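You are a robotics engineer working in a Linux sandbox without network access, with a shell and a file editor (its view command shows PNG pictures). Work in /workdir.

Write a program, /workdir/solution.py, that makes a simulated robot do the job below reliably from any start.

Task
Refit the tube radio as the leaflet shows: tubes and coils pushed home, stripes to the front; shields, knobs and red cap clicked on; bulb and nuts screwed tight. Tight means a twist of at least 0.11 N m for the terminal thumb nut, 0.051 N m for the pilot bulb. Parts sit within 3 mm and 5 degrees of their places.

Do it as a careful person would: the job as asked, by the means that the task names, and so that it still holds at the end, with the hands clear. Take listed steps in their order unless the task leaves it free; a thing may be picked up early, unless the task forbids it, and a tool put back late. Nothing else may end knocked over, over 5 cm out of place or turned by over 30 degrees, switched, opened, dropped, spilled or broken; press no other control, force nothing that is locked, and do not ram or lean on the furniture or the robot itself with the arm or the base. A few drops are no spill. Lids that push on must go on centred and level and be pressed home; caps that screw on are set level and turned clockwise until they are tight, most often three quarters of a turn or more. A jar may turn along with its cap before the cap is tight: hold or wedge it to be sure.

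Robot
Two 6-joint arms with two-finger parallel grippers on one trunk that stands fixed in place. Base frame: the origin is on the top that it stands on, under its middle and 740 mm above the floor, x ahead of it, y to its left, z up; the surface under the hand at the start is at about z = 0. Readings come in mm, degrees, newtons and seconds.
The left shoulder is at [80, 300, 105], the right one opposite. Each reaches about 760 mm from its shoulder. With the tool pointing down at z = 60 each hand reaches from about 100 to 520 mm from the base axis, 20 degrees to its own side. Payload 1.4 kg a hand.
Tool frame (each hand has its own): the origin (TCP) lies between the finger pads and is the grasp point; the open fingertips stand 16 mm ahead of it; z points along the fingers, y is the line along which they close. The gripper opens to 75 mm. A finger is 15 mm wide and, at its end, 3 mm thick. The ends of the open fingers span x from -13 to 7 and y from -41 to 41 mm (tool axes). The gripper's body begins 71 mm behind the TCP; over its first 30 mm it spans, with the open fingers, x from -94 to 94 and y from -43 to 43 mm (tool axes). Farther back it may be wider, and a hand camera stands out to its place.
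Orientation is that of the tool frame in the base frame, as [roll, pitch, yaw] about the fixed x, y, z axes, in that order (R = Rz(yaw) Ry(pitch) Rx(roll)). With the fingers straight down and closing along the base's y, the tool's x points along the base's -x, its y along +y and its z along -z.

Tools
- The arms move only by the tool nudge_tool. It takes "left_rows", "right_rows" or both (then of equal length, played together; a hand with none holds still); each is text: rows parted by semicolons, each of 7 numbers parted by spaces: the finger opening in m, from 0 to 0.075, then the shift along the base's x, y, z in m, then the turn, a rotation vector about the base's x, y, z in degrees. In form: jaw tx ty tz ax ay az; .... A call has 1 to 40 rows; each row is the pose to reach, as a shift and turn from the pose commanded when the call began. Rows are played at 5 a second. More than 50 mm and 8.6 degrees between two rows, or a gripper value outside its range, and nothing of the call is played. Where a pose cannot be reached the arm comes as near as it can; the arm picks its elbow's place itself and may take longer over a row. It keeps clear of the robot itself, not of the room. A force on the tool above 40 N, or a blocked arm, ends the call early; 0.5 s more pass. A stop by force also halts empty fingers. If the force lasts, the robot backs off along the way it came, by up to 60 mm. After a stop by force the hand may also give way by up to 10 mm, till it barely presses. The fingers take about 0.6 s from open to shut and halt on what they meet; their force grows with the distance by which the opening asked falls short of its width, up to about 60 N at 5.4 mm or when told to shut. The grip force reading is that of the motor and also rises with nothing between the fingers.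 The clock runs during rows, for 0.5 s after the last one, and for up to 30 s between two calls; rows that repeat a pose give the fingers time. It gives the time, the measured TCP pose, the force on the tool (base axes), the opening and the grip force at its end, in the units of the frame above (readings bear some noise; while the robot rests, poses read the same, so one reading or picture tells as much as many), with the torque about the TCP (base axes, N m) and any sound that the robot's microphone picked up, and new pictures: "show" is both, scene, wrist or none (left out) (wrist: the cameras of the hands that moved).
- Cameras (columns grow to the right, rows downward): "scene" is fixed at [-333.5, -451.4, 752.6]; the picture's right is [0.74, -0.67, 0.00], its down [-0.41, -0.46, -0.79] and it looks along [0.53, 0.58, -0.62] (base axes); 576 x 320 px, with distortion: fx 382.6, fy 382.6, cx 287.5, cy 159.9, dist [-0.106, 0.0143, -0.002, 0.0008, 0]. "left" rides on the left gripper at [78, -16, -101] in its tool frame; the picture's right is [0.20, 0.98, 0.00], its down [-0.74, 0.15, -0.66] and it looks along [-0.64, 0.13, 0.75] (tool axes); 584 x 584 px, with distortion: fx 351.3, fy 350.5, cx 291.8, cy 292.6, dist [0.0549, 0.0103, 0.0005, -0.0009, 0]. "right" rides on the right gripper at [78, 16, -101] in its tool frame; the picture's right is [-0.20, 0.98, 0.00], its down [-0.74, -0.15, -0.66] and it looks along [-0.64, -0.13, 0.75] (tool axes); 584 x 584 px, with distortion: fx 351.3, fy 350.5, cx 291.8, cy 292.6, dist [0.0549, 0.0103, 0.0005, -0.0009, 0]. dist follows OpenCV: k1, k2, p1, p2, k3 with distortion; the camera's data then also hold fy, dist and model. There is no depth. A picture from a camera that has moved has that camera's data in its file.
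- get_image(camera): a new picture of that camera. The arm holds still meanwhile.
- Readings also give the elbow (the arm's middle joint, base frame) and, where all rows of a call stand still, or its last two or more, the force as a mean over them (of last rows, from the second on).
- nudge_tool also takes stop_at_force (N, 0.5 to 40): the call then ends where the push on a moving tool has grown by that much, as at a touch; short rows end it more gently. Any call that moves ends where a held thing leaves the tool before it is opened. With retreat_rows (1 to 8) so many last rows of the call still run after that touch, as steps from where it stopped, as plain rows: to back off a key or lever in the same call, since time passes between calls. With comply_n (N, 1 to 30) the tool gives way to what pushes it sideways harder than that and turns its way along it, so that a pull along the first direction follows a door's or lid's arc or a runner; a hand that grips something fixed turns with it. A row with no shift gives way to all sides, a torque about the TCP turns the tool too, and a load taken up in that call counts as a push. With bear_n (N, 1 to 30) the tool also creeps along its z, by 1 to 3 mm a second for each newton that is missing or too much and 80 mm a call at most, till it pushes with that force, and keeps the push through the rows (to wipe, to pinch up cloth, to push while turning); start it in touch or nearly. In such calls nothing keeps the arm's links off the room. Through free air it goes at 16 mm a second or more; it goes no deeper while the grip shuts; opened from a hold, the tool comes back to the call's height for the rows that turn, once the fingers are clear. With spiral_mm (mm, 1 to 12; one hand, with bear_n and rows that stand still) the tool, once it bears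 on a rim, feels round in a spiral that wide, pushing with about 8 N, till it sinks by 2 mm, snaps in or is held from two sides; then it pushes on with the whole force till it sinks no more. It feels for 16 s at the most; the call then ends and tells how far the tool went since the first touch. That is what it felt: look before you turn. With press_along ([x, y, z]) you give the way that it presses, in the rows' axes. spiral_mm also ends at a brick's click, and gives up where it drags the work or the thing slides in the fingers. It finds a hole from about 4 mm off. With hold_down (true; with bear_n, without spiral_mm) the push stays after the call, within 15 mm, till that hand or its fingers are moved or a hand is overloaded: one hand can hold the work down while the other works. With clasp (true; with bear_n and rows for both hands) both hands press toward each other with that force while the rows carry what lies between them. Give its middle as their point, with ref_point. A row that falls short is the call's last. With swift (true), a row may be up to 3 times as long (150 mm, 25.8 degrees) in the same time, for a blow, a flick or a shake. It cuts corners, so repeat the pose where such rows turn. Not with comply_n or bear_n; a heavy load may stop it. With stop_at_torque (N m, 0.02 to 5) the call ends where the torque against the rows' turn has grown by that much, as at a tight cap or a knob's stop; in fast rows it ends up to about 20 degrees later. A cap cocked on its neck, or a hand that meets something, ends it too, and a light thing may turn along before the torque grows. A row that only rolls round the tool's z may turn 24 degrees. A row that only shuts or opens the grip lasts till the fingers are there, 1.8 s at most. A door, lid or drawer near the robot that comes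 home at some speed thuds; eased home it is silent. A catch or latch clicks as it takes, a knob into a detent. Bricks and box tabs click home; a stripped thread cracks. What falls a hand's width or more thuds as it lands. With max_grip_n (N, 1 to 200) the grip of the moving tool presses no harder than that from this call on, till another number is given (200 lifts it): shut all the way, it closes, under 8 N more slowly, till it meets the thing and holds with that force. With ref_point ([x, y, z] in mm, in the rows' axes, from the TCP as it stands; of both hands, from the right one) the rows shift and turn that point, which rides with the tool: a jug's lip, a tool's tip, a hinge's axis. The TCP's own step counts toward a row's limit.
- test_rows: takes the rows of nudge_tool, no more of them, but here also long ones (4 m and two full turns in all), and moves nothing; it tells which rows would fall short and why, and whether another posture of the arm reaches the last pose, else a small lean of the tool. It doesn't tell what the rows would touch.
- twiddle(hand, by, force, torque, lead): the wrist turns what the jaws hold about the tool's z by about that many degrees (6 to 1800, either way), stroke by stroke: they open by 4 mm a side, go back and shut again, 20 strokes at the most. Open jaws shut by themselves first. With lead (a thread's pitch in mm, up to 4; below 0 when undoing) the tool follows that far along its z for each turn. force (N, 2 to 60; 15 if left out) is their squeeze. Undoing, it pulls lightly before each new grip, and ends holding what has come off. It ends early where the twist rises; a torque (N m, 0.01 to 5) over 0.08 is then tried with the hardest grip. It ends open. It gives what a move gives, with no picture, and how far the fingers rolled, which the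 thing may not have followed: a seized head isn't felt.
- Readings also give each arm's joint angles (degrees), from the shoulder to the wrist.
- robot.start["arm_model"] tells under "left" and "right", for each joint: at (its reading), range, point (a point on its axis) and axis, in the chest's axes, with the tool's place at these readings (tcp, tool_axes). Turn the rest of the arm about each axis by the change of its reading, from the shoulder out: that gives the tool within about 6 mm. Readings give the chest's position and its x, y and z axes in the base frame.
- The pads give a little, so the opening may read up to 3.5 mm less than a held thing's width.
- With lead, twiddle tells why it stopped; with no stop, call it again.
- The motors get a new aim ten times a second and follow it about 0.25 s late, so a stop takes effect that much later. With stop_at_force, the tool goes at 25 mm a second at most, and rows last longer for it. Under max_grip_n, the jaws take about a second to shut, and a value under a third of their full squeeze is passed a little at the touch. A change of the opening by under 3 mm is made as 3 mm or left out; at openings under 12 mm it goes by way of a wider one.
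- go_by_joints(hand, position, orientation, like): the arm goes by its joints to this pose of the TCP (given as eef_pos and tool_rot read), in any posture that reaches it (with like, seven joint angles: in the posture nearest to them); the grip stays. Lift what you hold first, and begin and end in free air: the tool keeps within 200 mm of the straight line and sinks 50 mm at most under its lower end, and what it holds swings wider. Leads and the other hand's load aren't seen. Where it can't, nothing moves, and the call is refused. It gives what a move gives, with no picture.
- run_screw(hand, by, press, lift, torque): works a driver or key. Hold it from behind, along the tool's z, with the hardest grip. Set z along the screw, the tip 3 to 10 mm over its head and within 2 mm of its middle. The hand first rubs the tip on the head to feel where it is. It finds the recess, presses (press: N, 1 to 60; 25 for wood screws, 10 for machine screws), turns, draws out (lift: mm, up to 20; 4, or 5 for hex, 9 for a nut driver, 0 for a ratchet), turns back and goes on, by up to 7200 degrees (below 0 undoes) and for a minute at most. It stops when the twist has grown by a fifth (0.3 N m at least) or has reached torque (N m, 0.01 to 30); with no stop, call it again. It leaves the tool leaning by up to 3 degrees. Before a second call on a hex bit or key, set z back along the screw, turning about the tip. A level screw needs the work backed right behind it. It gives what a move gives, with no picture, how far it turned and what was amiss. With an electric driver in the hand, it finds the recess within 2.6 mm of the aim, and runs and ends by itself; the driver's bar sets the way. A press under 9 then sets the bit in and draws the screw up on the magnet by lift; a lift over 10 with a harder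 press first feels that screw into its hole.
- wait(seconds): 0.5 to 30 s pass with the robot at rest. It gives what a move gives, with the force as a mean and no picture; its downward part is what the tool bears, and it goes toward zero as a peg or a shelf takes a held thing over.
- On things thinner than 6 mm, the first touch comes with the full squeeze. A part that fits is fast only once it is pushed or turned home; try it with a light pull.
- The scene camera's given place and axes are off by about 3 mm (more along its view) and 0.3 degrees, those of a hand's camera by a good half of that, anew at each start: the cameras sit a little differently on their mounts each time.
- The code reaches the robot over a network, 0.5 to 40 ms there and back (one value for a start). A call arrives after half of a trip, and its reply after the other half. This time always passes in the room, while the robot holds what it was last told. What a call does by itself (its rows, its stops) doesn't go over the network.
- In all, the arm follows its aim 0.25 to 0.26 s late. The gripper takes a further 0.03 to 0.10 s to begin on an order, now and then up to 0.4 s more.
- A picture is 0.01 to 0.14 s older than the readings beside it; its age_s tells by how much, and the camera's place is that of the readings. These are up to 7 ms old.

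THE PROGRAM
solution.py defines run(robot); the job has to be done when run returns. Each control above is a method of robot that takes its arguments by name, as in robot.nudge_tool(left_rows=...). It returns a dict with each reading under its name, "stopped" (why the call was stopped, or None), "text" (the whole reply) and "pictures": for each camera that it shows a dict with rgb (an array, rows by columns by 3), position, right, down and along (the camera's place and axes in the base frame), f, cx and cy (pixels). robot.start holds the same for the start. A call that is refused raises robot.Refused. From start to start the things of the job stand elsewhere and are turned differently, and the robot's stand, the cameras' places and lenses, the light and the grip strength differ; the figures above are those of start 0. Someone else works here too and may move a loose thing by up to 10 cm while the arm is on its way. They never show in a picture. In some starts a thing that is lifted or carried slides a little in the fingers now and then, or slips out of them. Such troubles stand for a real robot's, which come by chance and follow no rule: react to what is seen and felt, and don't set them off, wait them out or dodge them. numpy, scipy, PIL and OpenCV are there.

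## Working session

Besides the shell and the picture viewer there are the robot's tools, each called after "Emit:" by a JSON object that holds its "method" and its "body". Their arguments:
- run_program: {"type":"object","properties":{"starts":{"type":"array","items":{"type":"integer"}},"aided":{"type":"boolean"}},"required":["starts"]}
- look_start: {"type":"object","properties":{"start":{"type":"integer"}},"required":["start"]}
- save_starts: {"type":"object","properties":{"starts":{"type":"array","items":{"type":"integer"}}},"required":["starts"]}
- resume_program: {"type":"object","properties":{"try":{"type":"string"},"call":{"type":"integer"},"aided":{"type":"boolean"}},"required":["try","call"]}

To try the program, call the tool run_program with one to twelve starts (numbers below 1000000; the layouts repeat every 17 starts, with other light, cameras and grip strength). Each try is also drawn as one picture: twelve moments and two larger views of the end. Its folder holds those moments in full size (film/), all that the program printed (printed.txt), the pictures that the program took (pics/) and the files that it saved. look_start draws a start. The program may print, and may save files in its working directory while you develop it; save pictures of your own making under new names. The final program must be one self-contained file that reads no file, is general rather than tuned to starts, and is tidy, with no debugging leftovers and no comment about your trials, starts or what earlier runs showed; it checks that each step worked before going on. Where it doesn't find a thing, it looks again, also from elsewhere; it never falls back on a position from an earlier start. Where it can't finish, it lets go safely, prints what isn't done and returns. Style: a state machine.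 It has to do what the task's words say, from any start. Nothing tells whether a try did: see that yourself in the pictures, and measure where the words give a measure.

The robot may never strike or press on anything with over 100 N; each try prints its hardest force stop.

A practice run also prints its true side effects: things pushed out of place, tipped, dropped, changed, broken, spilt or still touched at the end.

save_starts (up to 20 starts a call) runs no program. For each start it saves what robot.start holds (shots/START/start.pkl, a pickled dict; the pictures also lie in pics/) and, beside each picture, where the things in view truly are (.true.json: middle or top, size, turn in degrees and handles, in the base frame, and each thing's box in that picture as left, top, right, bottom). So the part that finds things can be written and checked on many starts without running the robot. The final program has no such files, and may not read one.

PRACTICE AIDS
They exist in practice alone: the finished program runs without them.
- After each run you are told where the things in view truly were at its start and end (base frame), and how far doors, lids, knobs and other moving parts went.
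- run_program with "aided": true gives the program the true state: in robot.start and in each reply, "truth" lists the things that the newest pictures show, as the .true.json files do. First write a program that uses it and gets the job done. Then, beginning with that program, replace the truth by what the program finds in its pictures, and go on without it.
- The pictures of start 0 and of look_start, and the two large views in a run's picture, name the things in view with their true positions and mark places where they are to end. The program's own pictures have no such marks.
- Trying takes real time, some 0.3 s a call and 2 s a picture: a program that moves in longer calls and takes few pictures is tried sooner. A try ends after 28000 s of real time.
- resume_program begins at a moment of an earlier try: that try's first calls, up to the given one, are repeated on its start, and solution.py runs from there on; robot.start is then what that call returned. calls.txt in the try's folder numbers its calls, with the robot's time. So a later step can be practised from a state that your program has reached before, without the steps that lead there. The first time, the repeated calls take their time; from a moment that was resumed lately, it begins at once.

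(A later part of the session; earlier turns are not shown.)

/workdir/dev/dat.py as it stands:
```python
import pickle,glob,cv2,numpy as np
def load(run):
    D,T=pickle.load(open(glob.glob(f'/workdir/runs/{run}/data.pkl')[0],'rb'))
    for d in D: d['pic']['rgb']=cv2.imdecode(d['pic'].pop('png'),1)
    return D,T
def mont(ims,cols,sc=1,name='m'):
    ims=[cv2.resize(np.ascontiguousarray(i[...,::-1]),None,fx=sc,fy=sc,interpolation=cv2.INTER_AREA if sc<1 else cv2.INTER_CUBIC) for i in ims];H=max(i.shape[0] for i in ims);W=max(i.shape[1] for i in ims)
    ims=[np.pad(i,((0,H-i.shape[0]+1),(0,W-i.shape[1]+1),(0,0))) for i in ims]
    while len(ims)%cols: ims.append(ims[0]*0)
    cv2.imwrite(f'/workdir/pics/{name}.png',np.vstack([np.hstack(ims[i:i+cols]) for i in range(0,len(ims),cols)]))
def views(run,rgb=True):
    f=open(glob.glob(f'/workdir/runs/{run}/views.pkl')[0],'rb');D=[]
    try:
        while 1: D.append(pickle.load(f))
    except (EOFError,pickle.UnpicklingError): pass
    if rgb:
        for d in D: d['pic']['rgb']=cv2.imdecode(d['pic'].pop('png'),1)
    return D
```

```bash
cd /workdir && cat src/80_handling* && cat dev/build.py dev/ed.py dev/hook.py dev/hook2.py dev/aid.py dev/ex13.py
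```

```text
# ---------------------------------------------------------------------------------- handling

class Grip:
    """One part in one hand, from the approach to the release."""

    def __init__(self, bench, part, arm, hold):
        self.bench, self.part, self.kind, self.arm = bench, part, part.kind, arm
        self.hold, self.target = hold, part.frame

    @property
    def frame(self):
        """Where the held part is."""
        return self.arm.tool @ inverse(self.hold)

    @property
    def height(self):
        return self.frame[2, 3] - self.target[2, 3]

    def over(self, height):
        """The tool's pose with the part this high over its target."""
        return shifted(self.target, height * UP) @ self.hold

    def hover(self, rise=0.0):
        return hovering(self.over(0), self.kind.extent(self.target)[1] + rise)

    def approach(self):
        """Hover over the part; False if it is not where it was taken to be."""
        arm, planned = self.arm, self.part.frame
        arm.jaw = self.kind.opening
        self.bench.go(arm, arm.model.joints(self.hover()))
        if not self.bench.refit(self.part, arm.look()):
            raise Missing(self.part)
        change = twist_between(planned, self.part.frame)
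        self.target = self.part.frame
        return length(change[:3]) < 6 and length(change[3:]) < 8

    def take(self):
        arm, kind = self.arm, self.kind
        arm.trim = np.maximum(self.hover()[2, 3] - arm.tool[2, 3], 0) * UP
        arm.settle(self.hover(-10), tries=1)
        miss = arm.settle(self.over(0))
        if length(miss) > 3:
            raise Trouble(f'the fingers do not get round the {kind.name}')
        view = arm.look()
        self.target = match_part(kind, self.target, [view], on_table(1.5, 2 * (self.target[2, 2] < 0.7), 0.5),
                                 (6, 3, 2), self.bench.blocks(None, self.part)).frame
        self.close()

    def close(self, squeeze=200):
        """Shut the fingers, which draws the part to their middle and squares it."""
        arm = self.arm
        held = inverse(arm.tool) @ self.target
        arm.set_jaw(0, max_grip_n=squeeze)
        if not 0.9 * self.kind.radius < arm.width < 2 * self.kind.radius + 3:
            raise Trouble(f'the fingers missed the {self.kind.name}')
        pinch = pose(self.hold[2, 3] * UP)
        held = held @ pinch
        square = np.degrees(np.cross(held[:3, 2], unit(held[:3, 2] * (1, 0, 1))))
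        self.hold = pinch @ inverse(twisted(held, np.r_[0, -held[1, 3], 0, square]))

    def lift(self):
        self.arm.load = moved_spheres(inverse(self.hold), self.kind.spheres())
        self.part.views = []
        self.arm.glide(self.over(15), 30)
        self.arm.glide(self.hover())
        self.measure(self.arm.look())

    def measure(self, view):
        """Find how the part sits in the fingers."""
        kind, tool = self.kind, self.arm.tool
        blocks = self.bench.blocks(None, self.part)

        def spread(slide, swing):
            turns = tool[:3, :3] * (0.6, swing, 0.6)
            lever = placed(self.frame, kind.middle) - tool[:3, 3]
            return np.block([[tool[:3, :3] * (slide, 0.5, slide), np.radians(np.cross(turns.T, lever).T)],
                             [np.zeros((3, 3)), turns]])

        match = match_part(kind, self.frame, [view], spread(0.6, 1.5), (6, 4, 2), blocks)
        frame = match.frame
        if kind.stripe:
            turned_frame, shows = find_stripe(kind, frame, [view], blocks)
            frame = turned_frame if shows else frame
            self.part.stripe_seen |= shows
        self.hold = inverse(frame) @ tool
        self.arm.load = moved_spheres(inverse(self.hold), kind.spheres())
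        return match

    def carry(self, target, rise=0.0):
        self.target = target
        self.bench.go(self.arm, self.arm.model.joints(self.hover(rise)), self.part)

    def sight(self, home):
        """Measure the part and the plate in one picture."""
        view = self.arm.look()
        self.measure(view)
        self.part.frame = self.frame
        plate = match_plate(view, self.bench.chassis, self.bench.blocks())
        self.target = view.camera @ inverse(plate.frame) @ home if plate.share > 0.5 else home

    def line_up(self, height, within=0.35):
        return self.arm.settle(self.over(height), placed(inverse(self.hold), -self.kind.pins * UP), within)

    def set_down(self):
        self.measure(self.arm.look())
        self.line_up(5, 0.8)
        self.arm.glide(self.over(-3), 15)

    def feel(self, height, reach):
        """Stir the part's foot on its socket in a widening spiral."""
        offsets = ring(np.linspace(0, reach, 9 * reach + 10), 0, 40 * np.arange(9 * reach + 10))
        foot = placed(self.frame, -self.kind.pins * UP)
        self.arm.play([self.arm.aim_for(shifted(self.over(height), offset), 0.15 * offset, foot)
                       for offset in offsets])

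    def push(self, force):
        self.arm.glide(self.over(self.height), 20, -force * UP, self.frame[:3, 3])

    def ease(self):
        """Take the load off, so that the arm reads true."""
        for force in (3, 1):
            self.push(force)

    def insert(self, home):
        kind, arm = self.kind, self.arm
        gap = kind.entry - kind.seat
        self.sight(home)
        if kind.clear > kind.entry:
            self.line_up(kind.clear - kind.seat + 5, 1)
        for reach in (0, 1, 2, 0, 2, 3, 4, 5):
            arm.glide(self.over(gap + 12))
            self.sight(home)
            self.line_up(gap + 3)
            arm.glide(self.over(gap - 4), 20)
            if reach:
                self.feel(gap - 4, reach)
            for force in (5, 8, 11, 14):
                self.push(force)
                if self.height < gap - 4 - 0.3 * force:
                    self.part.in_socket = True
                    return
        raise Trouble(f'the {kind.name} does not go into its place')

    def press(self):
        self.arm.heard = ''
        for force in (8, 12, 16, 20, 24, 28, 32):
            self.push(force)
            if self.arm.heard:
                break
        self.ease()

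    def turning_range(self):
        """The least and the greatest turn of the hand about the part from where it is."""
        turns = np.arange(-240, 241, 8)
        tools = self.target @ pose(axes=rot(2, turns)) @ self.hold
        joints = self.arm.model.joints(tools)
        free = joint_room(joints) > 3
        blocks = self.bench.blocks(self.arm, self.part)
        free[free] = self.arm.room(joints[free], blocks, self.kind.opening)[0] > 3
        blocked = np.r_[turns[~free], -248, 248]
        return blocked[blocked < 0].max() + 8, blocked[blocked > 0].min() - 8

    def screw(self):
        kind, arm = self.kind, self.arm
        height, depth = kind.grips[0]
        self.hold = pose((height + depth) * UP, rot(2, heading(-self.hold[:3, 0])) @ FINGERS_DOWN)
        least, most = self.turning_range()
        turn, total, level = 0, 0, self.height

        def stroke_to(end, step, force):
            turns = np.linspace(turn, end, int(abs(end - turn) / step) + 2)[1:]
            frames = shifted(self.target, level * UP) @ pose(axes=rot(2, turns)) @ self.hold
            return [arm.aim_for(tool, -force * UP) for tool in frames]

        for _ in range(30):
            arm.set_jaw(kind.opening)
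            arm.play(stroke_to(most, 18, 0), swift=True)
            turn = most
            arm.settle(shifted(self.target, level * UP) @ pose(axes=rot(2, turn)) @ self.hold, within=0.9, tries=3)
            seen = match_part(kind, shifted(self.target, level * UP), [arm.look()], on_table(0.3, 0, 2), (8, 4, 2))
            level = seen.frame[2, 3] - self.target[2, 3]
            arm.set_jaw(0, max_grip_n=30)
            free = arm.send(stroke_to(least, 8, 3), stop_at_torque=1.4 * kind.twist)
            turn = wrapped(heading((self.frame @ inverse(self.target))[:3, 0]) - (least + most) / 2) + (least + most) / 2
            total += most - turn
            pr('  stroke', least, most, round(turn), round(total), f'level {level:.1f} {seen.share:.2f}', arm.torque.tolist(), arm.reply['stopped'], arm.heard)
            if not free and level < 1.5 and most - turn < 40:
                return
        raise Trouble(f'the {kind.name} does not get tight')

    def release(self):
        arm = self.arm
        arm.glide(arm.tool)
        arm.set_jaw(self.kind.opening)
        arm.load = arm.load[:0]
        self.part.frame = self.target
        arm.glide(hovering(arm.tool, self.kind.extent(self.target)[1]))
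import glob,sys
src='\n\n'.join(open(f).read() for f in sorted(glob.glob('/workdir/src/*.py')))
open('/workdir/dev/sol.py','w').write(src)
if len(sys.argv)>1:
    extra=[] if sys.argv[1]=='final' else sys.argv[1:]
    open('/workdir/solution.py','w').write(src+''.join('\n\n'+open('/workdir/dev/'+e+'.py').read() for e in extra))
import glob
def _f(f): return glob.glob(f'/workdir/src/{f}*')[0] if str(f).isdigit() else '/workdir/'+f
def sub(f,a,b,c=1):
    f=_f(f);s=open(f).read(); assert a in s,(f,a); open(f,'w').write(s.replace(a,b,c))
def between(f,a,z,b):
    f=_f(f);s=open(f).read(); i=s.index(a); j=s.index(z,i) if z else len(s); open(f,'w').write(s[:i]+b+s[j:])
import pickle, time, os
np.set_printoptions(precision=1, suppress=True, linewidth=170)
cv2.setNumThreads(0)
F = open('log.txt', 'w'); PICS = open('views.pkl', 'wb'); TR = {}; TAG = ['']; NV = [0]
def pr(*a): print(*a, file=F, flush=True)
_look = Arm.look
def look(a):
    v = _look(a); r = a.reply; p = dict(r['pictures'][a.hand]); v.truth = r.get('truth') or []
    for t in v.truth: TR[t['name'], tuple(t['centre'])] = t
    p['png'] = cv2.imencode('.png', p.pop('rgb'))[1]
    pickle.dump(dict(tag=TAG[0], hand=a.hand, joints=a.joints.copy(), width=a.width, pic=p, truth=v.truth, mount=a.model.given_mount, values=a.model.values, gains=a.gains, clock=r['clock']), PICS); PICS.flush()
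    v.number = NV[0]; NV[0] += 1
    return v
Arm.look = look
class Missing(Trouble): pass
def f1(x): return np.array2string(np.asarray(x), precision=1, suppress_small=True, separator=' ').replace('  ', ' ').replace('[ ', '[')
def after(cls, name):
    def deco(g):
        f = getattr(cls, name)
        def w(s, *a, **k):
            pre = s.hold.copy() if hasattr(s, 'hold') else None; r = f(s, *a, **k); g(s, r, pre, *a, **k); return r
        setattr(cls, name, w)
    return deco
def truth_of(g, v):
    t = [t for t in v.truth if K.get(t['name']) is g.kind]
    if not t: return ''
    t = min(t, key=lambda t: length(placed(WW[0], t['centre'])-placed(g.frame, g.kind.middle)))
    return f"true-est {f1(placed(WW[0], t['centre'])-placed(g.frame, g.kind.middle))} yaw {t['yaw']} tilt {t['tilt']}"
HELD = open('held.pkl', 'wb')
@after(Grip, 'measure')
def _(g, m, pre, v):
    pr('  meas', v.number, f1(twist_between(inverse(pre), inverse(g.hold))), f'{m.share:.2f}/{m.found:.0f}', truth_of(g, v)); pickle.dump((v.number, g.kind.name, g.frame), HELD); HELD.flush()
@after(Grip, 'line_up')
def _(g, r, pre, *a): pr('  line', f1(r), 'trim', f1(g.arm.trim), round(g.arm.reply['clock']))
@after(Grip, 'sight')
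def _(g, r, pre, home): pr('  plate', f1(twist_between(home, g.target)))
@after(Grip, 'push')
def _(g, r, pre, f): pr('   push', f, f1(twist_between(g.target, g.frame)[:5]), f1(g.arm.force), g.arm.heard)
@after(Grip, 'feel')
def _(g, r, pre, h, reach): pr('   feel', reach, f1(twist_between(g.target, g.frame)[:3]))
@after(Grip, 'close')
def _(g, r, pre, *a): pr('  close', f1(twist_between(inverse(pre), inverse(g.hold))), g.arm.width, 'trim', f1(g.arm.trim))
K = {k.name: k for k, _ in STEPS}; K['terminal thumb nut'] = NUT; K['red bulb cap'] = CAP
def tframe(t, W):
    k = K[t['name']]; c = np.array(t['centre'])
    if t['tilt'] < 45: return W@pose((c[0], c[1], t['foot_top_z'][0]+k.pins), rot(2, t['yaw']+90))
    return W@pose((c[0], c[1], 0), rot(2, t['yaw']+(90 if k.pins else 180)))@k.rests[1]
def true_bench(robot, run):
    b = Bench(robot); C, M, _ = pickle.load(open(f'/workdir/runs/{run}/cal.pkl', 'rb')); T = pickle.load(open('/workdir/dev/LAY.pkl', 'rb'))[int(run.split('start')[1]) % 17]
    c = [t['centre'] for t in T if t['name'] == 'radio chassis'][0]; W = C@inverse(pose((c[0]+2, c[1], 50))); b.chassis = C
    for a in b.arms: a.model.values, a.model.covariance = M[a.hand]; a.parked = a.raised([a.side*60, 0, 0, 0, 0, 0])
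    b.fixtures = chassis_blocks(C)+[Block(C@pose((185, 10, -50), rot(1, 20)), (0, -235, 0), (100, 235, 300)), column(C@pose((305, -560, -50)), 70, 0, 170), column(C@pose((290, 600, -50)), 70, 0, 190)]
    b.walls = [Block(C, (-200, 700, -500), (2000, 2000, 1500))]
    for t in T:
        if 'holder' in t['name']: h = np.array(t['size'])/2; b.fixtures.append(Block(W@pose(t['centre'], rot(2, t['yaw'])), -h, h))
    b.parts = [Part(K[t['name']], tframe(t, W)) for t in T if t['name'] in K]
    return b
WW = [None]
def refit(b, part, v):
    k = part.kind; F0 = part.frame; F, s = closer_fit(k, F0, [v], 3, 5); part.views.append(v)
    if k.stripe: F, part.stripe_seen = find_stripe(k, F, part.views, b.blocks(None, part))
    if part.in_socket: F = F0
    pr('  refit', v.number, f1(twist_between(F0, F)), round(s, 2), part.stripe_seen); part.frame = F
    return True
Bench.refit = refit
def start_bench(robot):
    n = int(os.getcwd().split('start')[1]); b = Bench(robot); b.find_radio()
    for a in b.arms[::-1]: b.calibrate(a)
    C = b.chassis; T = pickle.load(open('/workdir/dev/LAY.pkl', 'rb'))[n % 17]; b.unexplored = []
    c = [t['centre'] for t in T if t['name'] == 'radio chassis'][0]; W = WW[0] = C@inverse(pose((c[0]+2, c[1], 50)))
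    pickle.dump((b.chassis, {a.hand: (a.model.values, a.model.covariance) for a in b.arms}, list(TR.values())), open('cal.pkl', 'wb'))
    b.fixtures += [column(C@pose((305, -560, -50)), 70, 0, 170), column(C@pose((290, 600, -50)), 70, 0, 190)]
    for t in T:
        if 'holder' in t['name']: h = np.array(t['size'])/2; b.fixtures.append(Block(W@pose(t['centre'], rot(2, t['yaw'])), -h, h))
    b.parts = [Part(K[t['name']], tframe(t, W)) for t in T if t['name'] in K]
    return b, n
def run(robot):
    b, n = start_bench(robot)
    todo = {18: (1, 2, 3, 15, 16), 19: (2, 3, 4, 8, 10, 13, 14), 22: (5, 7, 11, 12, 14, 15), 25: (9, 8, 7, 11, 12, 14, 15)}[n]
    for i in todo:
        k, xy = STEPS[i]; home = b.chassis@pose((*xy, k.seat)); TAG[0] = k.name; g = None
        try:
            p = min([p for p in b.parts if p.kind is k and not p.fitted], key=lambda p: length(p.middle-home[:3, 3]))
            for _ in range(7):
                cost, arm, hold, Fr, sock = Planner(b, p, home).next_move()
                pr(k.name, round(arm.reply['clock']), f'{cost:.1f}', arm.hand, 'pitch', round(np.degrees(np.arctan2(-hold[2, 0], -hold[2, 2]))), f1(p.middle), '->', f1(Fr[:3, 3]), sock)
                if not np.isfinite(cost): break
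                g = Grip(b, p, arm, hold)
                if not g.approach(): continue
                g.take()
                if not p.in_socket:
                    g.lift(); g.carry(Fr, sock*max(0, k.clear-35))
                    if not sock: g.set_down(); g.release(); continue
                    g.insert(Fr)
                    if not k.pins and fastening_costs(k, hold) > REGRIP: g.ease(); g.target = shifted(g.target, g.height*UP); g.release(); continue
                else: g.target = shifted(g.target, (home[2, 3]-g.target[2, 3])*UP)
                if k.twist: g.ease(); g.screw()
                else: g.press(); g.sight(Fr)
                g.release(); p.fitted = True; v = arm.look(); pr('  END', [(f1(placed(WW[0], t['centre'])-placed(home, k.middle)), t['yaw'], t['tilt']) for t in v.truth if K.get(t['name']) is k]); break
        except (Trouble, robot.Refused, ValueError) as e:
            pr('TROUBLE', repr(e)); p.fitted = True
            if g:
                try: g.arm.glide(shifted(g.arm.tool, 10*UP)); g.release()
                except Trouble: pass
```

View /workdir/start0/pics/000_scene.png

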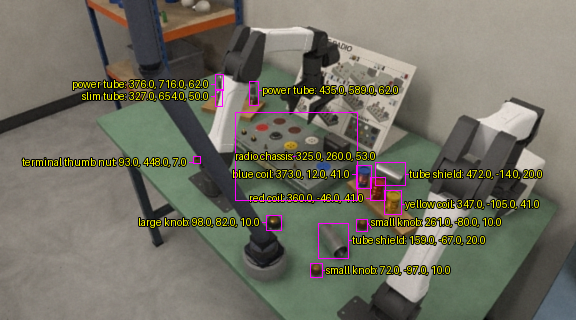

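```bash
cd /workdir && cat dev/t6.py dev/t9.py dev/ex12.py dev/fake.py dev/v1.py; ls pics; ls runs/017_start18 runs/015_start40; df -h /workdir | tail -1
```

```text
from sol import *
from dat import *
import os,time,sys
np.set_printoptions(precision=1,suppress=True,linewidth=190)
def loadv(run,final=True,keep=None):
    D=views(run,False);M={}
    V=[]
    for i,d in enumerate(D):
        if keep and not keep(i,d): continue
        h=d['hand'];last=[x for x in D if x['hand']==h][-1];m=Calibration(h,d['mount']);m.values=(last if final else d)['values']
        d['pic']['rgb']=cv2.imdecode(d['pic'].pop('png'),1)
        v=View(d['pic'],m,d['joints'],d['width'],last['gains']);v.tag=d['tag'];v.truth=d['truth'];v.gains=last['gains'];v.number=i;v.clock=d['clock'];V.append(v)
    return V
def mosaic(V,step=2.5,x=(-250,800),y=(-1100,1100),z=0):
    X,Y=np.mgrid[x[1]:x[0]:-step,y[1]:y[0]:-step];P=np.dstack([X,Y,X*0+z]);out=np.zeros(X.shape+(3,),np.uint8);best=np.full(X.shape,1e9)
    for v in V:
        p=v.project(P);d=length(P-v.eye)/v.eye[2];ok=(v.classes_at(p)>0)&(d<best)
        out[ok]=np.clip(cv2.remap(v.rgb,np.float32(p),None,1)*v.gains,0,255)[ok];best[ok]=d[ok]
    return out
LAY=pickle.load(open('/workdir/dev/LAY.pkl','rb'))
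def world(run):
    C=pickle.load(open(f'/workdir/runs/{run}/cal.pkl','rb'))[0];T=LAY[int(run.split('start')[1])%17];c=[t['centre'] for t in T if t['name']=='radio chassis'][0]
    return C,T,C@inverse(pose((c[0]+2,c[1],50)))
def poly(im,v,P,col=(0,255,255),closed=True): cv2.polylines(im,[np.int32(v.project(P)*16)],closed,col,1,cv2.LINE_AA,4)
K={k.name:k for k,_ in STEPS};K['terminal thumb nut']=NUT;K['red bulb cap']=CAP
RUNS=['014_start18','014_start19','014_start22','014_start25','015_start40','015_start44','015_start46','015_start47','015_start48','015_start49','015_start50']
def tframes(t,W):
    k=K[t['name']];c=np.array(t['centre'])
    if t['tilt']<45: return [W@pose((c[0],c[1],t['foot_top_z'][0]+k.pins),rot(2,t['yaw']+90))]
    return [W@pose((c[0],c[1],0),rot(2,t['yaw']+a))@k.rests[1] for a in ((90,270) if k.pins else (180,))]
def eye(F,v): return placed(inverse(F),v.eye)
def cont(k): return lambda F,v:k.contour(eye(F,v))
def seeing(V,k,F,far=420,blocks=()):
    P=placed(F,np.concatenate([ring(k.radius,z,np.arange(0,360,60)) for z in (2,k.height)]))
    return sorted([v for v in V if (v.classes_at(v.project(P))>0).all() and length(v.eye-F[:3,3])<far and in_sight(P,v.eye,blocks).all()],key=lambda v:length(v.eye-F[:3,3]))
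def crop(v,k,F,size=220,draw=True,c=None,zoom=1.25):
    m=placed(F,k.middle);p=v.project(m);s=size/(np.hypot(k.radius*2,k.height)*zoom*351/((m-v.eye)@v.camera[:3,2]))
    A=np.array([[-s,0,size/2+s*p[0]],[0,-s,size/2+s*p[1]]]);im=cv2.warpAffine((255*(v.rgb*v.gains/255).clip(0,1)**.8).astype(np.uint8),A,(size,size),flags=cv2.INTER_CUBIC)
    if draw:
        for q in v.project(placed(F,(c or cont(k))(F,v)[0]))@A[:,:2].T+A[:,2]: cv2.circle(im,tuple(np.int32(q*16).tolist()),10,(0,255,255),-1,cv2.LINE_AA,4)
    return im
def profile(v,k,F,size=430,draw=True):
    e=eye(F,v);a=heading(e)+90;H=max(k.height+k.pins,2*k.radius)+8;s=size/H
    Z,R=np.mgrid[0:size,0:int((2*k.radius+10)*s)];z=k.height+4-Z/s;r=R/s-k.radius-5
    im=cv2.remap((255*(v.rgb/255)**.7).astype(np.uint8),np.float32(v.project(placed(F,ring(r,z,a)))),None,cv2.INTER_CUBIC)
    for q in range(-10,int(k.height)+4,10 if H>45 else 5): y=int((k.height+4-q)*s);im[y:y+1,::8]=(255,255,0);cv2.putText(im,str(q),(0,y-1),0,.35,(255,255,0))
    for q in range(-20,21,10 if H>45 else 5):
        x=int((q+k.radius+5)*s)
        if x>=0: im[::8,x:x+1]=(255,255,0)
    if draw:
        P=cont(k)(F,v)[0];n=ring(1,0,a-90);P=e+(P-e)*(-(e@n)/((P-e)@n))[:,None]
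        for p in P: cv2.circle(im,(int((p@ring(1,0,a)+k.radius+5)*s*16),int((k.height+4-p[2])*s*16)),12,(0,255,255),-1,cv2.LINE_AA,4)
    return im
from t6 import *
def box(im,b,col,st=3.5):
    P=placed(b.frame,np.array([[1,1,-1],[1,-1,-1],[-1,-1,-1],[-1,1,-1]])*b.half);cv2.polylines(im,[np.int32(np.c_[(Y0-P[:,1])/st,(800-P[:,0])/st]*16)],True,col,1,cv2.LINE_AA,4)
ims=[]
for run in [RUNS[int(i)] for i in sys.argv[2:]]:
    C,T,W=world(run);V=loadv(run);t=[time.time()];walls=table_walls(V[:6],25);L=find_leaflet(V,C);H=find_holders(V,walls)
    B=chassis_blocks(C)+L+H+foot_blocks(W@pose((60,300,0)))+foot_blocks(W@pose((60,-300,0)))
    F0=W@pose((10,-5,0));s,F=closer_fit(MAST_FOOT,F0,best_views(V,F0[:3,3]+(40,0,30),30,B),B,8);ms=(round(s,2),F[:2,3]-W[:2,3])
    B+=mast_blocks(W)
    Cl=find_clutter(V,walls,B+[Block(h.frame,-h.half,h.half+100*UP) for h in H]);t.append(time.time())
    S=sorted(sightings(set(K.values()),V,table_grid(walls,4),[(h,'wood') for h in H],B+Cl),key=lambda x:-x[0]);t.append(time.time())
    want=[k for k,_ in STEPS];P=[];o=[];rej=[]
    for s,p in S:
        if all(min(q.block().distance(p.middle),p.block().distance(q.middle))>3 for q in P):
            if p.kind not in want: rej.append(f'{p.kind.name[:3]}{s:.2f}');continue
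            want.remove(p.kind);P.append(p)
            Fs=[F for x in T if K.get(x['name']) is p.kind for F in tframes(x,W)]
            e=min([(length(placed(F,p.kind.middle)-p.middle)+angle_between(F[:3,2],p.frame[:3,2])/3) for F in Fs],default=-1)
            o.append(f'{p.kind.name[:3]}{p.kind.name.split()[1][0]}{s*100:.0f}'+(f'!!{e:.0f}' if e>6 else ''))
    print(run,np.diff(t),ms,[k.name for k in want],' '.join(o),rej[:2],flush=True)
    Y0=C[1,3]+740;m=mosaic(V,3.5,(-80,800),(Y0-1480,Y0))
    for b in B: box(m,b,(255,255,0))
    for b in Cl: box(m,b,(255,0,255))
    for p in P: cv2.circle(m,(int((Y0-p.middle[1])/3.5),int((800-p.middle[0])/3.5)),7,(0,255,255),1)
    ims.append(m)
mont(ims,3,name=sys.argv[1])
def run(robot):
    robot.start = robot.nudge_tool(left_rows='0.075 0 0 0 0 0 0', right_rows='0.075 0 0 0 0 0 0', show='both')
    b = true_bench(robot, '014_start18'); seen = set()
    for p in sorted(b.parts, key=lambda p: -p.middle[1]):
        if p.kind in seen and p.kind.name not in ('power tube', 'tube shield'): continue
        seen.add(p.kind); a = b.arms[int(p.middle[1] < 0)]; TAG[0] = p.kind.name
        J, E = a.outlooks(p.middle, (135, 155, 180, 220), (0, -.15, 1)); r, h = a.room(J, b.blocks(a), 75); ok = (r > 14) & (h > 14)
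        J, E = J[ok], E[ok]; ok = in_sight(placed(p.frame, (0, 0, 8)), E, b.blocks(None, p)) & (E[:, 2] > p.middle[2]+15); J, E = J[ok], E[ok]
        D = unit(E-p.middle); cost = length(E-p.middle)/3+abs(angle_between(D, p.frame[:3, 2])-80)
        for i in range(4):
            k = np.argmin(cost+abs(J-a.joints).max(1)/10); cost += np.maximum(0, 50-angle_between(D, D[k]))*2
            try: b.go(a, J[k]); a.look(); pr(p.kind.name, NV, length(E[k]-p.middle), angle_between(D[k], p.frame[:3, 2]))
            except Trouble as e: pr(e)
import pickle,sys,runpy,time,os,numpy as np
from scipy.spatial.transform import Rotation as Ro
sys.path.insert(0,'/workdir/dev');import lay
class Fake:
    class Refused(Exception): pass
    def __init__(s,n):
        s.start=pickle.load(open(f'/workdir/shots/{n}/start.pkl','rb'));s.start['truth']=lay.things(n);s.r=dict(s.start);s.r['stopped']=None
    def nudge_tool(s,**k):
        r=s.r=dict(s.r)
        for h in ('left','right'):
            if h+'_rows' in k:
                a=np.array([[float(v) for v in x.split()] for x in k[h+'_rows'].split(';')]);m=3 if k.get('swift') else 1
                b=np.r_[a[:1]*0,a];R=Ro.from_rotvec(b[:,4:],degrees=True)
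                assert len(a)<=40 and np.linalg.norm(np.diff(b[:,1:4],axis=0),axis=1).max()<.05*m and np.degrees((R[1:]*R[:-1].inv()).magnitude().max())<8.6*m
                r[h+'_eef_pos']=np.array(r[h+'_eef_pos'])+a[-1,1:4]*1000;r[h+'_tool_rot']=(R[-1]*Ro.from_euler('xyz',r[h+'_tool_rot'],degrees=True)).as_euler('xyz',degrees=True);r[h+'_width']=a[-1,0]*1000;r['clock']+=.5+.2*len(a)
        return r
if __name__=='__main__':
    os.makedirs('/tmp/f',exist_ok=True);os.chdir('/tmp/f');t=time.time();runpy.run_path('/workdir/solution.py')['run'](Fake(int(sys.argv[1])));print('cpu',time.time()-t)
from t6 import *
def held(run):
    f=open(f'/workdir/runs/{run}/held.pkl','rb');H={}
    try:
        while 1: n,k,F=pickle.load(f);H[n]=K[k],F
    except EOFError: return H
if __name__=='__main__':
    ims=[];size=int(os.environ.get('S',260))
    for a in sys.argv[1:]:
        run,ns=a.split(':');run=run.replace('_','_start');ns=[int(n) for n in ns.split(',')];H=held(run)
        for v in loadv(run,False,lambda i,d:i in ns):
            if v.number in H and not os.environ.get('FULL'): im=crop(v,*H[v.number],size,zoom=float(os.environ.get('Z',1.5)))
            else: im=cv2.resize(v.rgb[::-1,::-1],(size,size),interpolation=cv2.INTER_AREA)
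            cv2.putText(im,f'{run[9:]}:{v.number}',(2,12),0,.45,(255,255,0));ims.append(im)
    mont(ims,int(os.environ.get('C',5)))
all0.png
all1.png
m.png
m2.png
runs/015_start40:
cal.pkl
calls.txt
film
film.png
log.txt
printed.txt
solution.py
views.pkl

runs/017_start18:
cal.pkl
calls.txt
film
film.png
held.pkl
log.txt
pics
printed.txt
solution.py
views.pkl
/dev/vda        252G  3.1G   79G   4% /
```

```bash
cd /workdir && cut -c1-170 runs/017_start19/log.txt | head -150
```

```text
pilot bulb 82 8.4 right pitch -30 [223. -152.   7.3] -> [242. -12. 52.] True
  refit 30 [-1.6 -2.4 -0. -0. -0. -1.2] 0.72 False
  close [1.3 -0.  0. -0.1 0.  0.2] 13.2 trim [-0.7 -0.4 -1. ]
  meas 32 [-0.3 0.1 -0. -0. -0.4 0. ] 0.94/16 true-est [2.8 2.8 0.9] yaw 125.0 tilt 90
  meas 33 [0.3 -0.2 0.1 0.1 0.2 0. ] 0.82/14 true-est [2. -1.9 -3.8] yaw -50.0 tilt 14
  plate [-0.8 0.1 0.4 -0. -0.1 -0. ]
  meas 34 [0.1 0.4 0.1 -0.1 0.3 0. ] 0.80/14 true-est [1.7 -1.2 -3.4] yaw -50.0 tilt 14
  plate [-1.  0.2 0.5 -0. -0.1 -0. ]
  line [2.3 -0.2 0.4] trim [2. -2.9 -1.9] 160
   push 5 [0.3 0.8 8. 0.8 0.1] [-2.2 1.7 4.3] 
   push 8 [0.8 0.8 7.4 0.7 -0. ] [-1.2 -1.3 8.3] 
   push 11 [1.1 0.7 6.9 0.9 -0.3] [0.2 1. 10.6] 
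   push 14 [1.3 0.5 6.3 1. -0.6] [1.  0.4 14.4] 
  meas 35 [0.2 0.1 0.1 -0.  0.5 0. ] 0.81/15 true-est [0.9 -0.1 -5.3] yaw -32.0 tilt 0
  plate [-0.2 -1.9 0.9 -0.2 -0.1 -0.1]
  line [-0.3 -0.8 3.2] trim [2.5 -9.9 14. ] 177
   feel 1 [-0.9 2.  9.6]
   push 5 [-0.2 1.1 8.5 0.4 -0.5] [-0.9 8.4 -2.5] 
   push 8 [0.6 0.7 7.7 0.3 -0.8] [-8.4 4.7 -1.9] 
   push 11 [1.1 0.7 7.3 0.2 -0.8] [-5.2 5.  2.7] 
   push 14 [1.8 1.  6.9 0.4 -1.2] [-1.2 5.9 6.1] 
  meas 36 [-1.9 0.3 -0.8 -0.1 -1.8 0. ] 0.87/15 true-est [1.2 -1.8 -4.8] yaw -34.0 tilt 1
  plate [-1.8 0.7 0.8 0. -0.1 0.1]
  line [1.5 -1. -0.6] trim [0.1 -1.9 -2.5] 198
   feel 2 [-1.4 3. 13.4]
   push 5 [0.7 0.9 12.4 1.  0.2] [1.2 -0.3 4.5] 
   push 8 [1.1 1.2 11.6 0.9 -0.1] [-3.7 -2.8 6.1] 
   push 11 [1.1 1. 11.3 1.2 -0.6] [0. -0.5 11.7] 
   push 14 [1.8 0.8 10.8 1.1 -0.8] [-1.2 -1.5 14. ] 
  meas 37 [-0. 0. 0. 0. 0. 0.] 0.81/14 true-est [0.2 -0.9 -4.3] yaw -33.0 tilt 3
  plate [-1.3 0.6 0.6 0. -0.1 0. ]
  line [0. 0.2 0.4] trim [0.3 -1.6 -2.6] 216
   push 5 [2.2 -0.2 7.8 0.5 -0.8] [3.9 2. 6.1] 
   push 8 [2.3 -0.4 6.9 0.5 -0.9] [-2.3 -0.1 7.5] 
   push 11 [2.4 -0.4 6.4 0.5 -1. ] [0.  0.5 11.5] 
   push 14 [2.8 -0.7 6.1 0.4 -1.2] [-1.8 -0.6 13.1] 
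  meas 38 [-0.5 -0. -0.2 0. -0.4 0. ] 0.84/14 true-est [-0.1 1. -4.9] yaw -34.0 tilt 0
  plate [-0.6 -1.7 0.7 -0.2 -0.1 -0.1]
  line [-0. -0.2 0.5] trim [-1.1 0.4 -1.6] 234
   feel 2 [0.3 2.4 8.5]
   push 5 [1.  1.6 7.7 0.4 -0.5] [0.1 0.2 4.6] 
   push 8 [1.3 1.6 6.9 0.5 -0.6] [1. 0.7 8.7] 
   push 11 [1.6 1.5 6.4 0.4 -0.8] [-0.8 -0.2 10.8] 
   push 14 [2.2 1.2 6.  0.6 -1.3] [-0.3 -0.2 14.1] 
  meas 39 [0.1 -0.  0.1 0.  0.2 0. ] 0.76/13 true-est [-1.4 0.8 -4. ] yaw -33.0 tilt 1
  plate [0.4 -1.3 0.9 -0.2 -0.2 -0.1]
  line [0.2 0. 1.4] trim [0.1 -1.1 -0.4] 257
   feel 3 [-0.  1.9 8.7]
   push 5 [0.8 1.  7.1 0.3 -0.3] [-3.7 -0.4 2.3] 
   push 8 [1.  0.9 6.6 0.5 -0.7] [0.9 1.9 8.6] 
   push 11 [0.8 0.7 5.8 0.5 -0.7] [-5.3 -0.1 9.4] 
   push 14 [1.4 0.5 5.5 0.5 -1. ] [-1.5 0. 13.2] 
  meas 40 [-0.4 0.2 -0.2 -0. -0.3 0. ] 0.76/13 true-est [0.3 -0.2 -4.5] yaw -34.0 tilt 1
  plate [-0.6 -0.2 0.6 -0.1 -0.1 -0.1]
  line [0.8 -0.1 0.4] trim [1.5 -1.5 -1.6] 282
   feel 4 [1.1 0.8 8.4]
   push 5 [2.3 -0.3 7.3 0.5 -0.2] [0.2 0.4 5.6] 
   push 8 [2.5 -0.5 6.8 0.5 -0.4] [-1.2 0.5 8.4] 
   push 11 [2.9 -0.5 6.1 0.5 -0.5] [-1.4 -0.7 10.1] 
   push 14 [3. -0.5 5.7 0.6 -0.8] [-0.7 0. 13.5] 
  meas 41 [-0.2 -0.2 -0.  0.1 -0.4 0. ] 0.82/14 true-est [-0.7 -0.3 -4.4] yaw -34.0 tilt 0
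  plate [0.2 -0.5 0.7 -0. -0.2 -0.3]
  line [-0. -0. 0.] trim [0.  0.2 -0.8] 309
   feel 5 [0.4 1.1 8.2]
   push 5 [0.8 0.1 7.2 0.3 -0.2] [4.2 2.7 5. ] 
   push 8 [0.9 0.3 6.5 0.2 -0.4] [-2.5 -1.6 6.2] 
   push 11 [0.9 0.5 6.1 0.2 -0.5] [-1.5 0.2 9.9] 
   push 14 [1.1 0.3 5.1 0.4 -0.9] [-0.9 -0.4 12. ] 
TROUBLE Trouble('the pilot bulb does not go into its place')
red cap 334 7.4 right pitch 75 [196. -273.  13.3] -> [242. -12. 50.] True
  refit 42 [-1. -1.5 0.  0. -0. -1.1] 0.68 False
  close [-0.7 0. -0.4 -0.1 -0.1 -0. ] 26.1 trim [0.5 -0.5 -0.6]
  meas 44 [-0.2 0.2 0.5 -0. -1.5 0.1] 0.58/23 true-est [0.7 0.6 0.8] yaw 49.0 tilt 90
  meas 45 [0.1 -0.2 -0.1 0. -0.2 -0.1] 0.63/26 true-est [0.5 -0.4 -0.3] yaw -100.0 tilt 1
  plate [-1. -0.2 0.8 0.  0.  0. ]
  line [0.4 0.4 -0.5] trim [0.9 -1.9 -1.2] 359
  meas 46 [0. -0.2 -0.  0. -0.2 -0.1] 0.51/22 true-est [0.3 0.3 -0.1] yaw -100.0 tilt 0
  plate [-0.2 -0.1 0.7 -0.  0.1 0. ]
  line [-0.2 0.2 -0.1] trim [0.3 -0.9 -0.5] 368
   push 5 [1. -1.5 5. -0.6 -0.2] [2.2 5. 0.3] 
   push 3 [0.8 -1.3 2.8 -0.5 -0.2] [-0.2 0.8 0.2] 
   push 1 [0.9 -0.7 2.4 -0.2 -0.3] [-1.3 0.8 -2. ] 
red cap 132 0.0 left pitch 12 [241.8 -12.  72.6] -> [241.8 -12.1 53.1] True
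  refit 47 [0. 0. 0. 0. 0. 0.] 0.31 False
  close [-0.4 -0.  0.8 -0. -0. -0.1] 25.7 trim [-0.5 0.4 -0.9]
   push 8 [0.9 1.7 1.  0.4 -0.4] [1. -0.5 9.7] 
   push 12 [1.4 2.4 0.8 0.5 -0.7] [0.4 -1.8 13.6] 
   push 16 [1.2 3.  0.1 0.7 -1. ] [0.7 -1. 16.5] 
   push 20 [0.9 3.4 -0.5 1. -0.8] [-1.3 -1.4 19. ] 
   push 24 [-0.2 6. -2.5 1.9 -0.6] [-2.9 -0.5 22.6] 
   push 28 [-0.7 6. -6.1 2. -0.8] [-1. -1.2 27.2] 
   push 32 [-0.8 6.2 -7.4 1.7 -1. ] [-3. -1.4 31.9] 
   push 3 [0.2 0.7 1.4 -0.6 -0.8] [-0.4 -0.6 8.3] 
   push 1 [0.1 0.5 2.1 -0.1 -0.3] [-1.2 0.9 0.1] 
  meas 49 [0.5 -0.1 0.  0.1 1.5 -0. ] 0.79/53 true-est [0. 0.8 0.5] yaw -103.0 tilt 1
  plate [0.6 -0.9 -0.5 0.1 -0.1 0. ]
  END [('[0. 0. 2.5]', -97.0, 1)]
large knob 417 4.2 left pitch 6 [150. 268. 10.] -> [242. 112. 53.] True
  refit 51 [-1.5 0.7 0.  0.  0.  0. ] 0.82 False
TROUBLE Trouble('the fingers do not get round the large knob')
yellow coil 382 14.5 right pitch 110 [477. -277.  16.9] -> [156.4 -160.7  16. ] False
  refit 52 [-8.7  2.4  0. 175.4 -7.8  7.4] 0.46 False
yellow coil 442 14.7 right pitch 110 [468.2 -276.4  16.9] -> [156.4 -160.7  16. ] False
  refit 53 [0.1 -0.7 0. -4.  0.3 1.1] 0.52 False
  close [0.6 0. -0.2 0.2 0.4 -0.1] 32.0 trim [0.1 -0.9 -1.7]
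  meas 55 [1. -0.2 -1.4 0.  2.1 -0.1] 0.47/67 true-est [11.5 -0.7 0.5] yaw -88.0 tilt 88
  meas 56 [0.4 -0. -0.7 -0.1 0.6 -0.2] 0.55/78 true-est [2.7 11.5 -0.1] yaw -11.0 tilt 91
  line [-0.2 -0.6 0.8] trim [0.7 -0.8 -1.1] 464
yellow coil 455 7.0 left pitch -42 [160. -140.  16.9] -> [80. 620. 14.] False
  refit 57 [0. 0. 0. 0. 0. 0.] 0.0 False
TROUBLE Trouble('the fingers do not get round the yellow coil')
slim tube 491 0.3 left pitch 18 [227. 425. 50.] -> [308. 66. 50.] True
  refit 58 [0.2 0.1 0. 0. 0. 1.6] 0.58 True
TROUBLE Trouble('the fingers do not get round the slim tube')
tube shield 473 13.3 right pitch -90 [316. -121.  20.] -> [172.9 -239.6  20. ] False
  refit 59 [-2.7 3.2 0. -0. -0. -3.3] 0.4 False
  close [-3.3 -0. -0.4 -0.1 -0.2 -0. ] 38.0 trim [1. -1.8 -2.7]
  meas 61 [0.3 0.9 2.6 -0.  2. -0.3] 0.47/36 true-est [4.4 -4.5 0.5] yaw -142.0 tilt 90
  meas 62 [0.1 -0.2 0.5 0.  0.4 0.1] 0.48/37 true-est [2. -6.3 0.9] yaw -164.0 tilt 91
  line [0.4 0.1 -1. ] trim [0.2 -0.8 -0.6] 542
tube shield 548 6.3 right pitch 54 [180. -280.  20.] -> [308. 66. 50.] True
  refit 63 [2.  0.1 0.  0.  0. -5. ] 0.32 False
  close [-0.6 0.  0.1 0. -0.  0. ] 38.0 trim [-0.1 -0.2 -1.2]
  meas 65 [-2.7 -0.4 3.  0.2 -3.1 -0.2] 0.26/32 true-est [1. -3.8 2.1] yaw -177.0 tilt 90
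  meas 66 [-1.3 -0.4 1.  0.2 -1.1 -0.2] 0.63/78 true-est [-1.8 0.5 3.6] yaw -165.0 tilt 4
  plate [0.1 0.4 0.1 0. -0.  0. ]
  line [0.4 -0.2 -0.8] trim [0.4 0.1 2.3] 579
  meas 67 [-2. -0.6 0.6 0.4 -1. -0.5] 0.64/78 true-est [-4.8 2.  1.5] yaw -165.0 tilt 4
  plate [1.2 -0.9 0.6 -0.1 -0.2 -0.3]
  line [-0.9 -0.6 -1.7] trim [1.2 -0.8 0.3] 589
   push 5 [0.1 -0.3 4.3 0.  0.1] [-0.5 0.7 5.2] 
   push 8 [-1.4 0.5 3.9 -0.  0.2] [1.3 3.9 9.1] 
   push 11 [-0.7 0.2 2.6 -0.2 0.1] [-0.3 0.7 11.4] 
   push 14 [-0.7 -0.7 2. -0.2 0. ] [-0.6 -2.3 11.5] 
  meas 68 [0.6 0.2 -1.  0.  1.2 -0. ] 0.64/78 true-est [-3.8 1.  2.6] yaw -165.0 tilt 5
  plate [0.3 -0.2 0.3 -0.1 0. -0.3]
  line [1. 0.2 2.3] trim [1. 0.4 1.5] 608
   feel 1 [0.6 1.7 5.6]
   push 5 [-1.8 0.9 4.7 0.  0.6] [-1.8 -1.8 3.1] 
   push 8 [-2.1 0.8 3.7 0.2 0.6] [-0.6 -1.2 6.1] 
   push 11 [-2.2 0.7 2.8 0.2 0.6] [-1. -0.2 10.3] 
   push 14 [-2.  0.3 2.3 0.  0.5] [-2.1 0.6 14.5] 
  meas 69 [0.1 0. -0.2 -0.  0.5 0. ] 0.67/82 true-est [-3.1 0.7 2.4] yaw -165.0 tilt 5
  plate [0.3 -0.3 0.5 -0.1 -0. -0.2]
  line [-2.3 -2.3 -3.4] trim [1.6 -3. -1.3] 630
   feel 2 [2.5 -1.3 5.5]
   push 5 [1.8 -1.6 4.7 0.5 -0.1] [-0.8 -1.3 3.5] 
   push 8 [0.9 -1.1 4.  0.5 0.2] [-1.3 0.4 8.4] 
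   push 11 [1.1 -1.2 3.1 0.5 0.1] [-1.5 0.3 11.8] 
   push 14 [0.8 -1.7 2.4 0.5 -0. ] [-1.9 -4.5 11. ] 
```

```bash
cd /workdir/dev && export OMP_NUM_THREADS=1 OPENBLAS_NUM_THREADS=1 && python build.py && (python t9.py m 0 1 2 3 4 5 > /tmp/a.txt & python t9.py m2 6 7 8 9 10 > /tmp/b.txt; wait; cat /tmp/a.txt /tmp/b.txt); grep -h -B1 END ../runs/017*/log.txt | cut -c1-150; sed -n '/^def run/,$p' ../runs/015_start40/solution.py
```

```text
014_start18 [ 0.9 10.9] (np.float64(0.33), array([ 2.8, -2.6])) [] pilb77 yelc76 lark74 redc71 redc70 thun68 bluc65 slit65 slit57 powt57 smak53 thun52 tubs51 smak50 tubs50!!635 powt44 rect29!!63 ['sli0.48', 'tub0.41']
014_start19 [ 0.8 11.2] (np.float64(0.53), array([-0.2, -0.5])) [] thun82 lark76 pilb74 redc73 bluc71 yelc67 slit67 redc65 slit65 smak62 powt60 smak58 tubs57 thun54 tubs51 rect49 powt44 ['pil0.49', 'lar0.41']
014_start22 [ 0.9 12.8] (np.float64(0.61), array([-0.7, -0.3])) [] thun75 redc74 thun74 pilb74 yelc74 slit71 bluc70 lark69 redc67 slit66 smak63 smak62 rect61 tubs58 tubs56 powt55 powt48 ['lar0.29', 'pil0.28']
014_start25 [ 1.  11.4] (np.float64(0.44), array([-1.4, -1.9])) [] thun82 pilb77 yelc75 bluc69 lark67 slit67 smak66 redc66 slit65 powt61 redc60 smak60 thun58 rect57 tubs50 powt47 tubs39 ['lar0.60', 'sli0.54']
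015_start40 [0.9 8.5] (np.float64(0.32), array([ 6.8, -2.6])) [] thun78 pilb74 thun73 bluc70 slit68 lark67 smak67 yelc66 redc65 rect62 slit62 powt60 powt57 redc54 smak45 tubs29!!59 tubs22!!260 ['rec0.35', 'rec0.31']
015_start44 [ 0.9 10.8] (np.float64(0.44), array([0.8, 5.2])) [] thun79 pilb71 lark70 redc68 bluc67 slit67 redc66 slit65 yelc64 thun61 powt58 rect56 smak51 tubs51 tubs50 powt49 smak42 ['sli0.38', 'sli0.36']
015_start46 [0.9 9.9] (np.float64(0.53), array([-0.6, -0.7])) [] thun82 thun80 pilb79 redc77 yelc72 bluc72 slit71 redc70 smak68 slit66 powt66 smak62 powt55 rect52 tubs47!!62 tubs44 lark26!!44 ['sli0.54', 'sli0.51']
015_start47 [ 0.9 10.8] (np.float64(0.53), array([ 1.6, -2.2])) [] thun83 yelc78 thun77 pilb77 bluc72 redc71 slit65 lark63 redc60 slit56 smak55 smak55!!960 tubs54 powt51 powt50 rect46 tubs43 ['lar0.41', 'sma0.40']
015_start48 [ 0.9 10.7] (np.float64(0.52), array([ 3.8, -1.4])) [] pilb74 redc74 redc71 thun71 slit69 powt68 lark66 slit65 yelc64 thun63 smak55 smak50 tubs50 powt49 tubs46 bluc37!!17 rect37!!60 ['lar0.59', 'lar0.58']
015_start49 [ 0.9 11.3] (np.float64(0.54), array([-0.7,  0.6])) [] pilb79 redc78 lark77 tubs76!!806 yelc76 thun73 bluc72 slit67 thun66 slit65 redc64 smak61 powt59 rect59 smak55 tubs49!!61 powt48 ['tub0.41', 'tub0.40']
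015_start50 [ 0.8 11.7] (np.float64(0.47), array([-0.2,  0.9])) [] thun76 yelc75 slit74 thun73 bluc73 pilb72 smak71 redc70 redc67 slit66 tubs62 powt61 rect58 powt58 smak51 tubs45 lark44!!1168 ['rec0.48', 'lar0.24']
  stroke -112 128 112 2322 level -0.5 0.41 [-0.05, 0.07, -0.12] stopped in row 4 (left hand): the torque grew by the amount asked; the commanded pose 
  END [('[335. 241. -56.]', 67.0, 0), ('[0. 0. 0.]', -129.0, 0)]
--
  stroke -96 128 124 1096 level 0.3 0.73 [-0.04, 0.02, -0.06] stopped in row 3 (right hand): the torque grew by the amount asked; the commanded pose i
  END [('[0. 0. 0.]', -33.0, 0)]
--
  plate [0. -0.8 0.7 -0.2 -0. -0. ]
  END [('[0. 0. 0.5]', -59.0, 0)]
--
  plate [-0.4 -0.5 -0.2 0.1 -0.1 0. ]
  END [('[1. 0. 0.5]', -90.0, 1)]
--
  plate [-0.4 -0.  0. -0.  0.1 0. ]
  END [('[1. 0. 0.5]', -90.0, 1), ('[1. -75.  0.5]', -90.0, 1)]
--
  plate [0.6 -0.9 -0.5 0.1 -0.1 0. ]
  END [('[0. 0. 2.5]', -97.0, 1)]
--
  plate [-0.4 -0.  0.1 -0.1 0.1 -0.1]
  END [('[-20. -294. -71.]', -55.0, 90), ('[0. 0. 0.]', -166.0, 0)]
--
  plate [-0.3 -0.4 0.2 0.1 0. -0.2]
  END [('[0. 0. 0.]', -90.0, 0)]
--
  plate [-0.3 -0.4 0.4 -0.  0.1 0.1]
  END [('[-24. 271. -30.]', -58.0, 0), ('[0. -1. 0.]', -90.0, 1)]
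--
  plate [-0.3 -0.1 0.2 0.  0.1 0.2]
  END [('[0. 0. 0.]', -169.0, 0), ('[-39. -460. -71.]', 83.0, 90)]
--
  plate [0.2 0.8 0.2 -0. -0.  0.3]
  END [('[1. 0. 0.]', -90.0, 1)]
--
  plate [-0.2 -0.3 0.6 -0. -0.  0. ]
  END [('[-50. 352. -29.5]', -58.0, 0), ('[0. 0. 1.5]', -90.0, 0)]
--
  plate [-0. -0.3 0.3 -0.  0. -0.2]
  END [('[0. 0. 0.]', -90.0, 0)]
--
  plate [0.2 -0.4 0.1 -0.1 -0.2 -0.2]
  END [('[-13. 283. -30.]', -95.0, 0), ('[0. 0. 0.]', -90.0, 1)]
--
  plate [0.2 -0.3 0.2 -0. -0.  0.1]
  END []
--
  plate [-0.2 -0.6 -0.1 -0. -0.1 0.1]
  END [('[-8. 326. -29.5]', -95.0, 0), ('[0. 1. 0.5]', -90.0, 1)]
def run(robot):
    b = Bench(robot); TAG[0] = 'sweep'; b.find_radio(); pr(b.chassis[:3, 3])
    for a in b.arms[::-1]:
        pr([w.frame[:2, 3]-np.sign(w.frame[:2, 3])*w.half[:2] for w in b.walls], [x.parked[0] for x in b.arms])
        TAG[0] = 'plate'; b.calibrate(a); pr(a.hand, len(a.model.sightings), NV, a.model.values)
    pr([w.frame[:2, 3]-np.sign(w.frame[:2, 3])*w.half[:2] for w in b.walls], [x.parked[0] for x in b.arms])
    for a in b.arms:
        TAG[0] = 'survey'; list(b.overview(a))
    pickle.dump((b.chassis, {a.hand: (a.model.values, a.model.covariance) for a in b.arms}, list(TR.values())), open('cal.pkl', 'wb'))
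```

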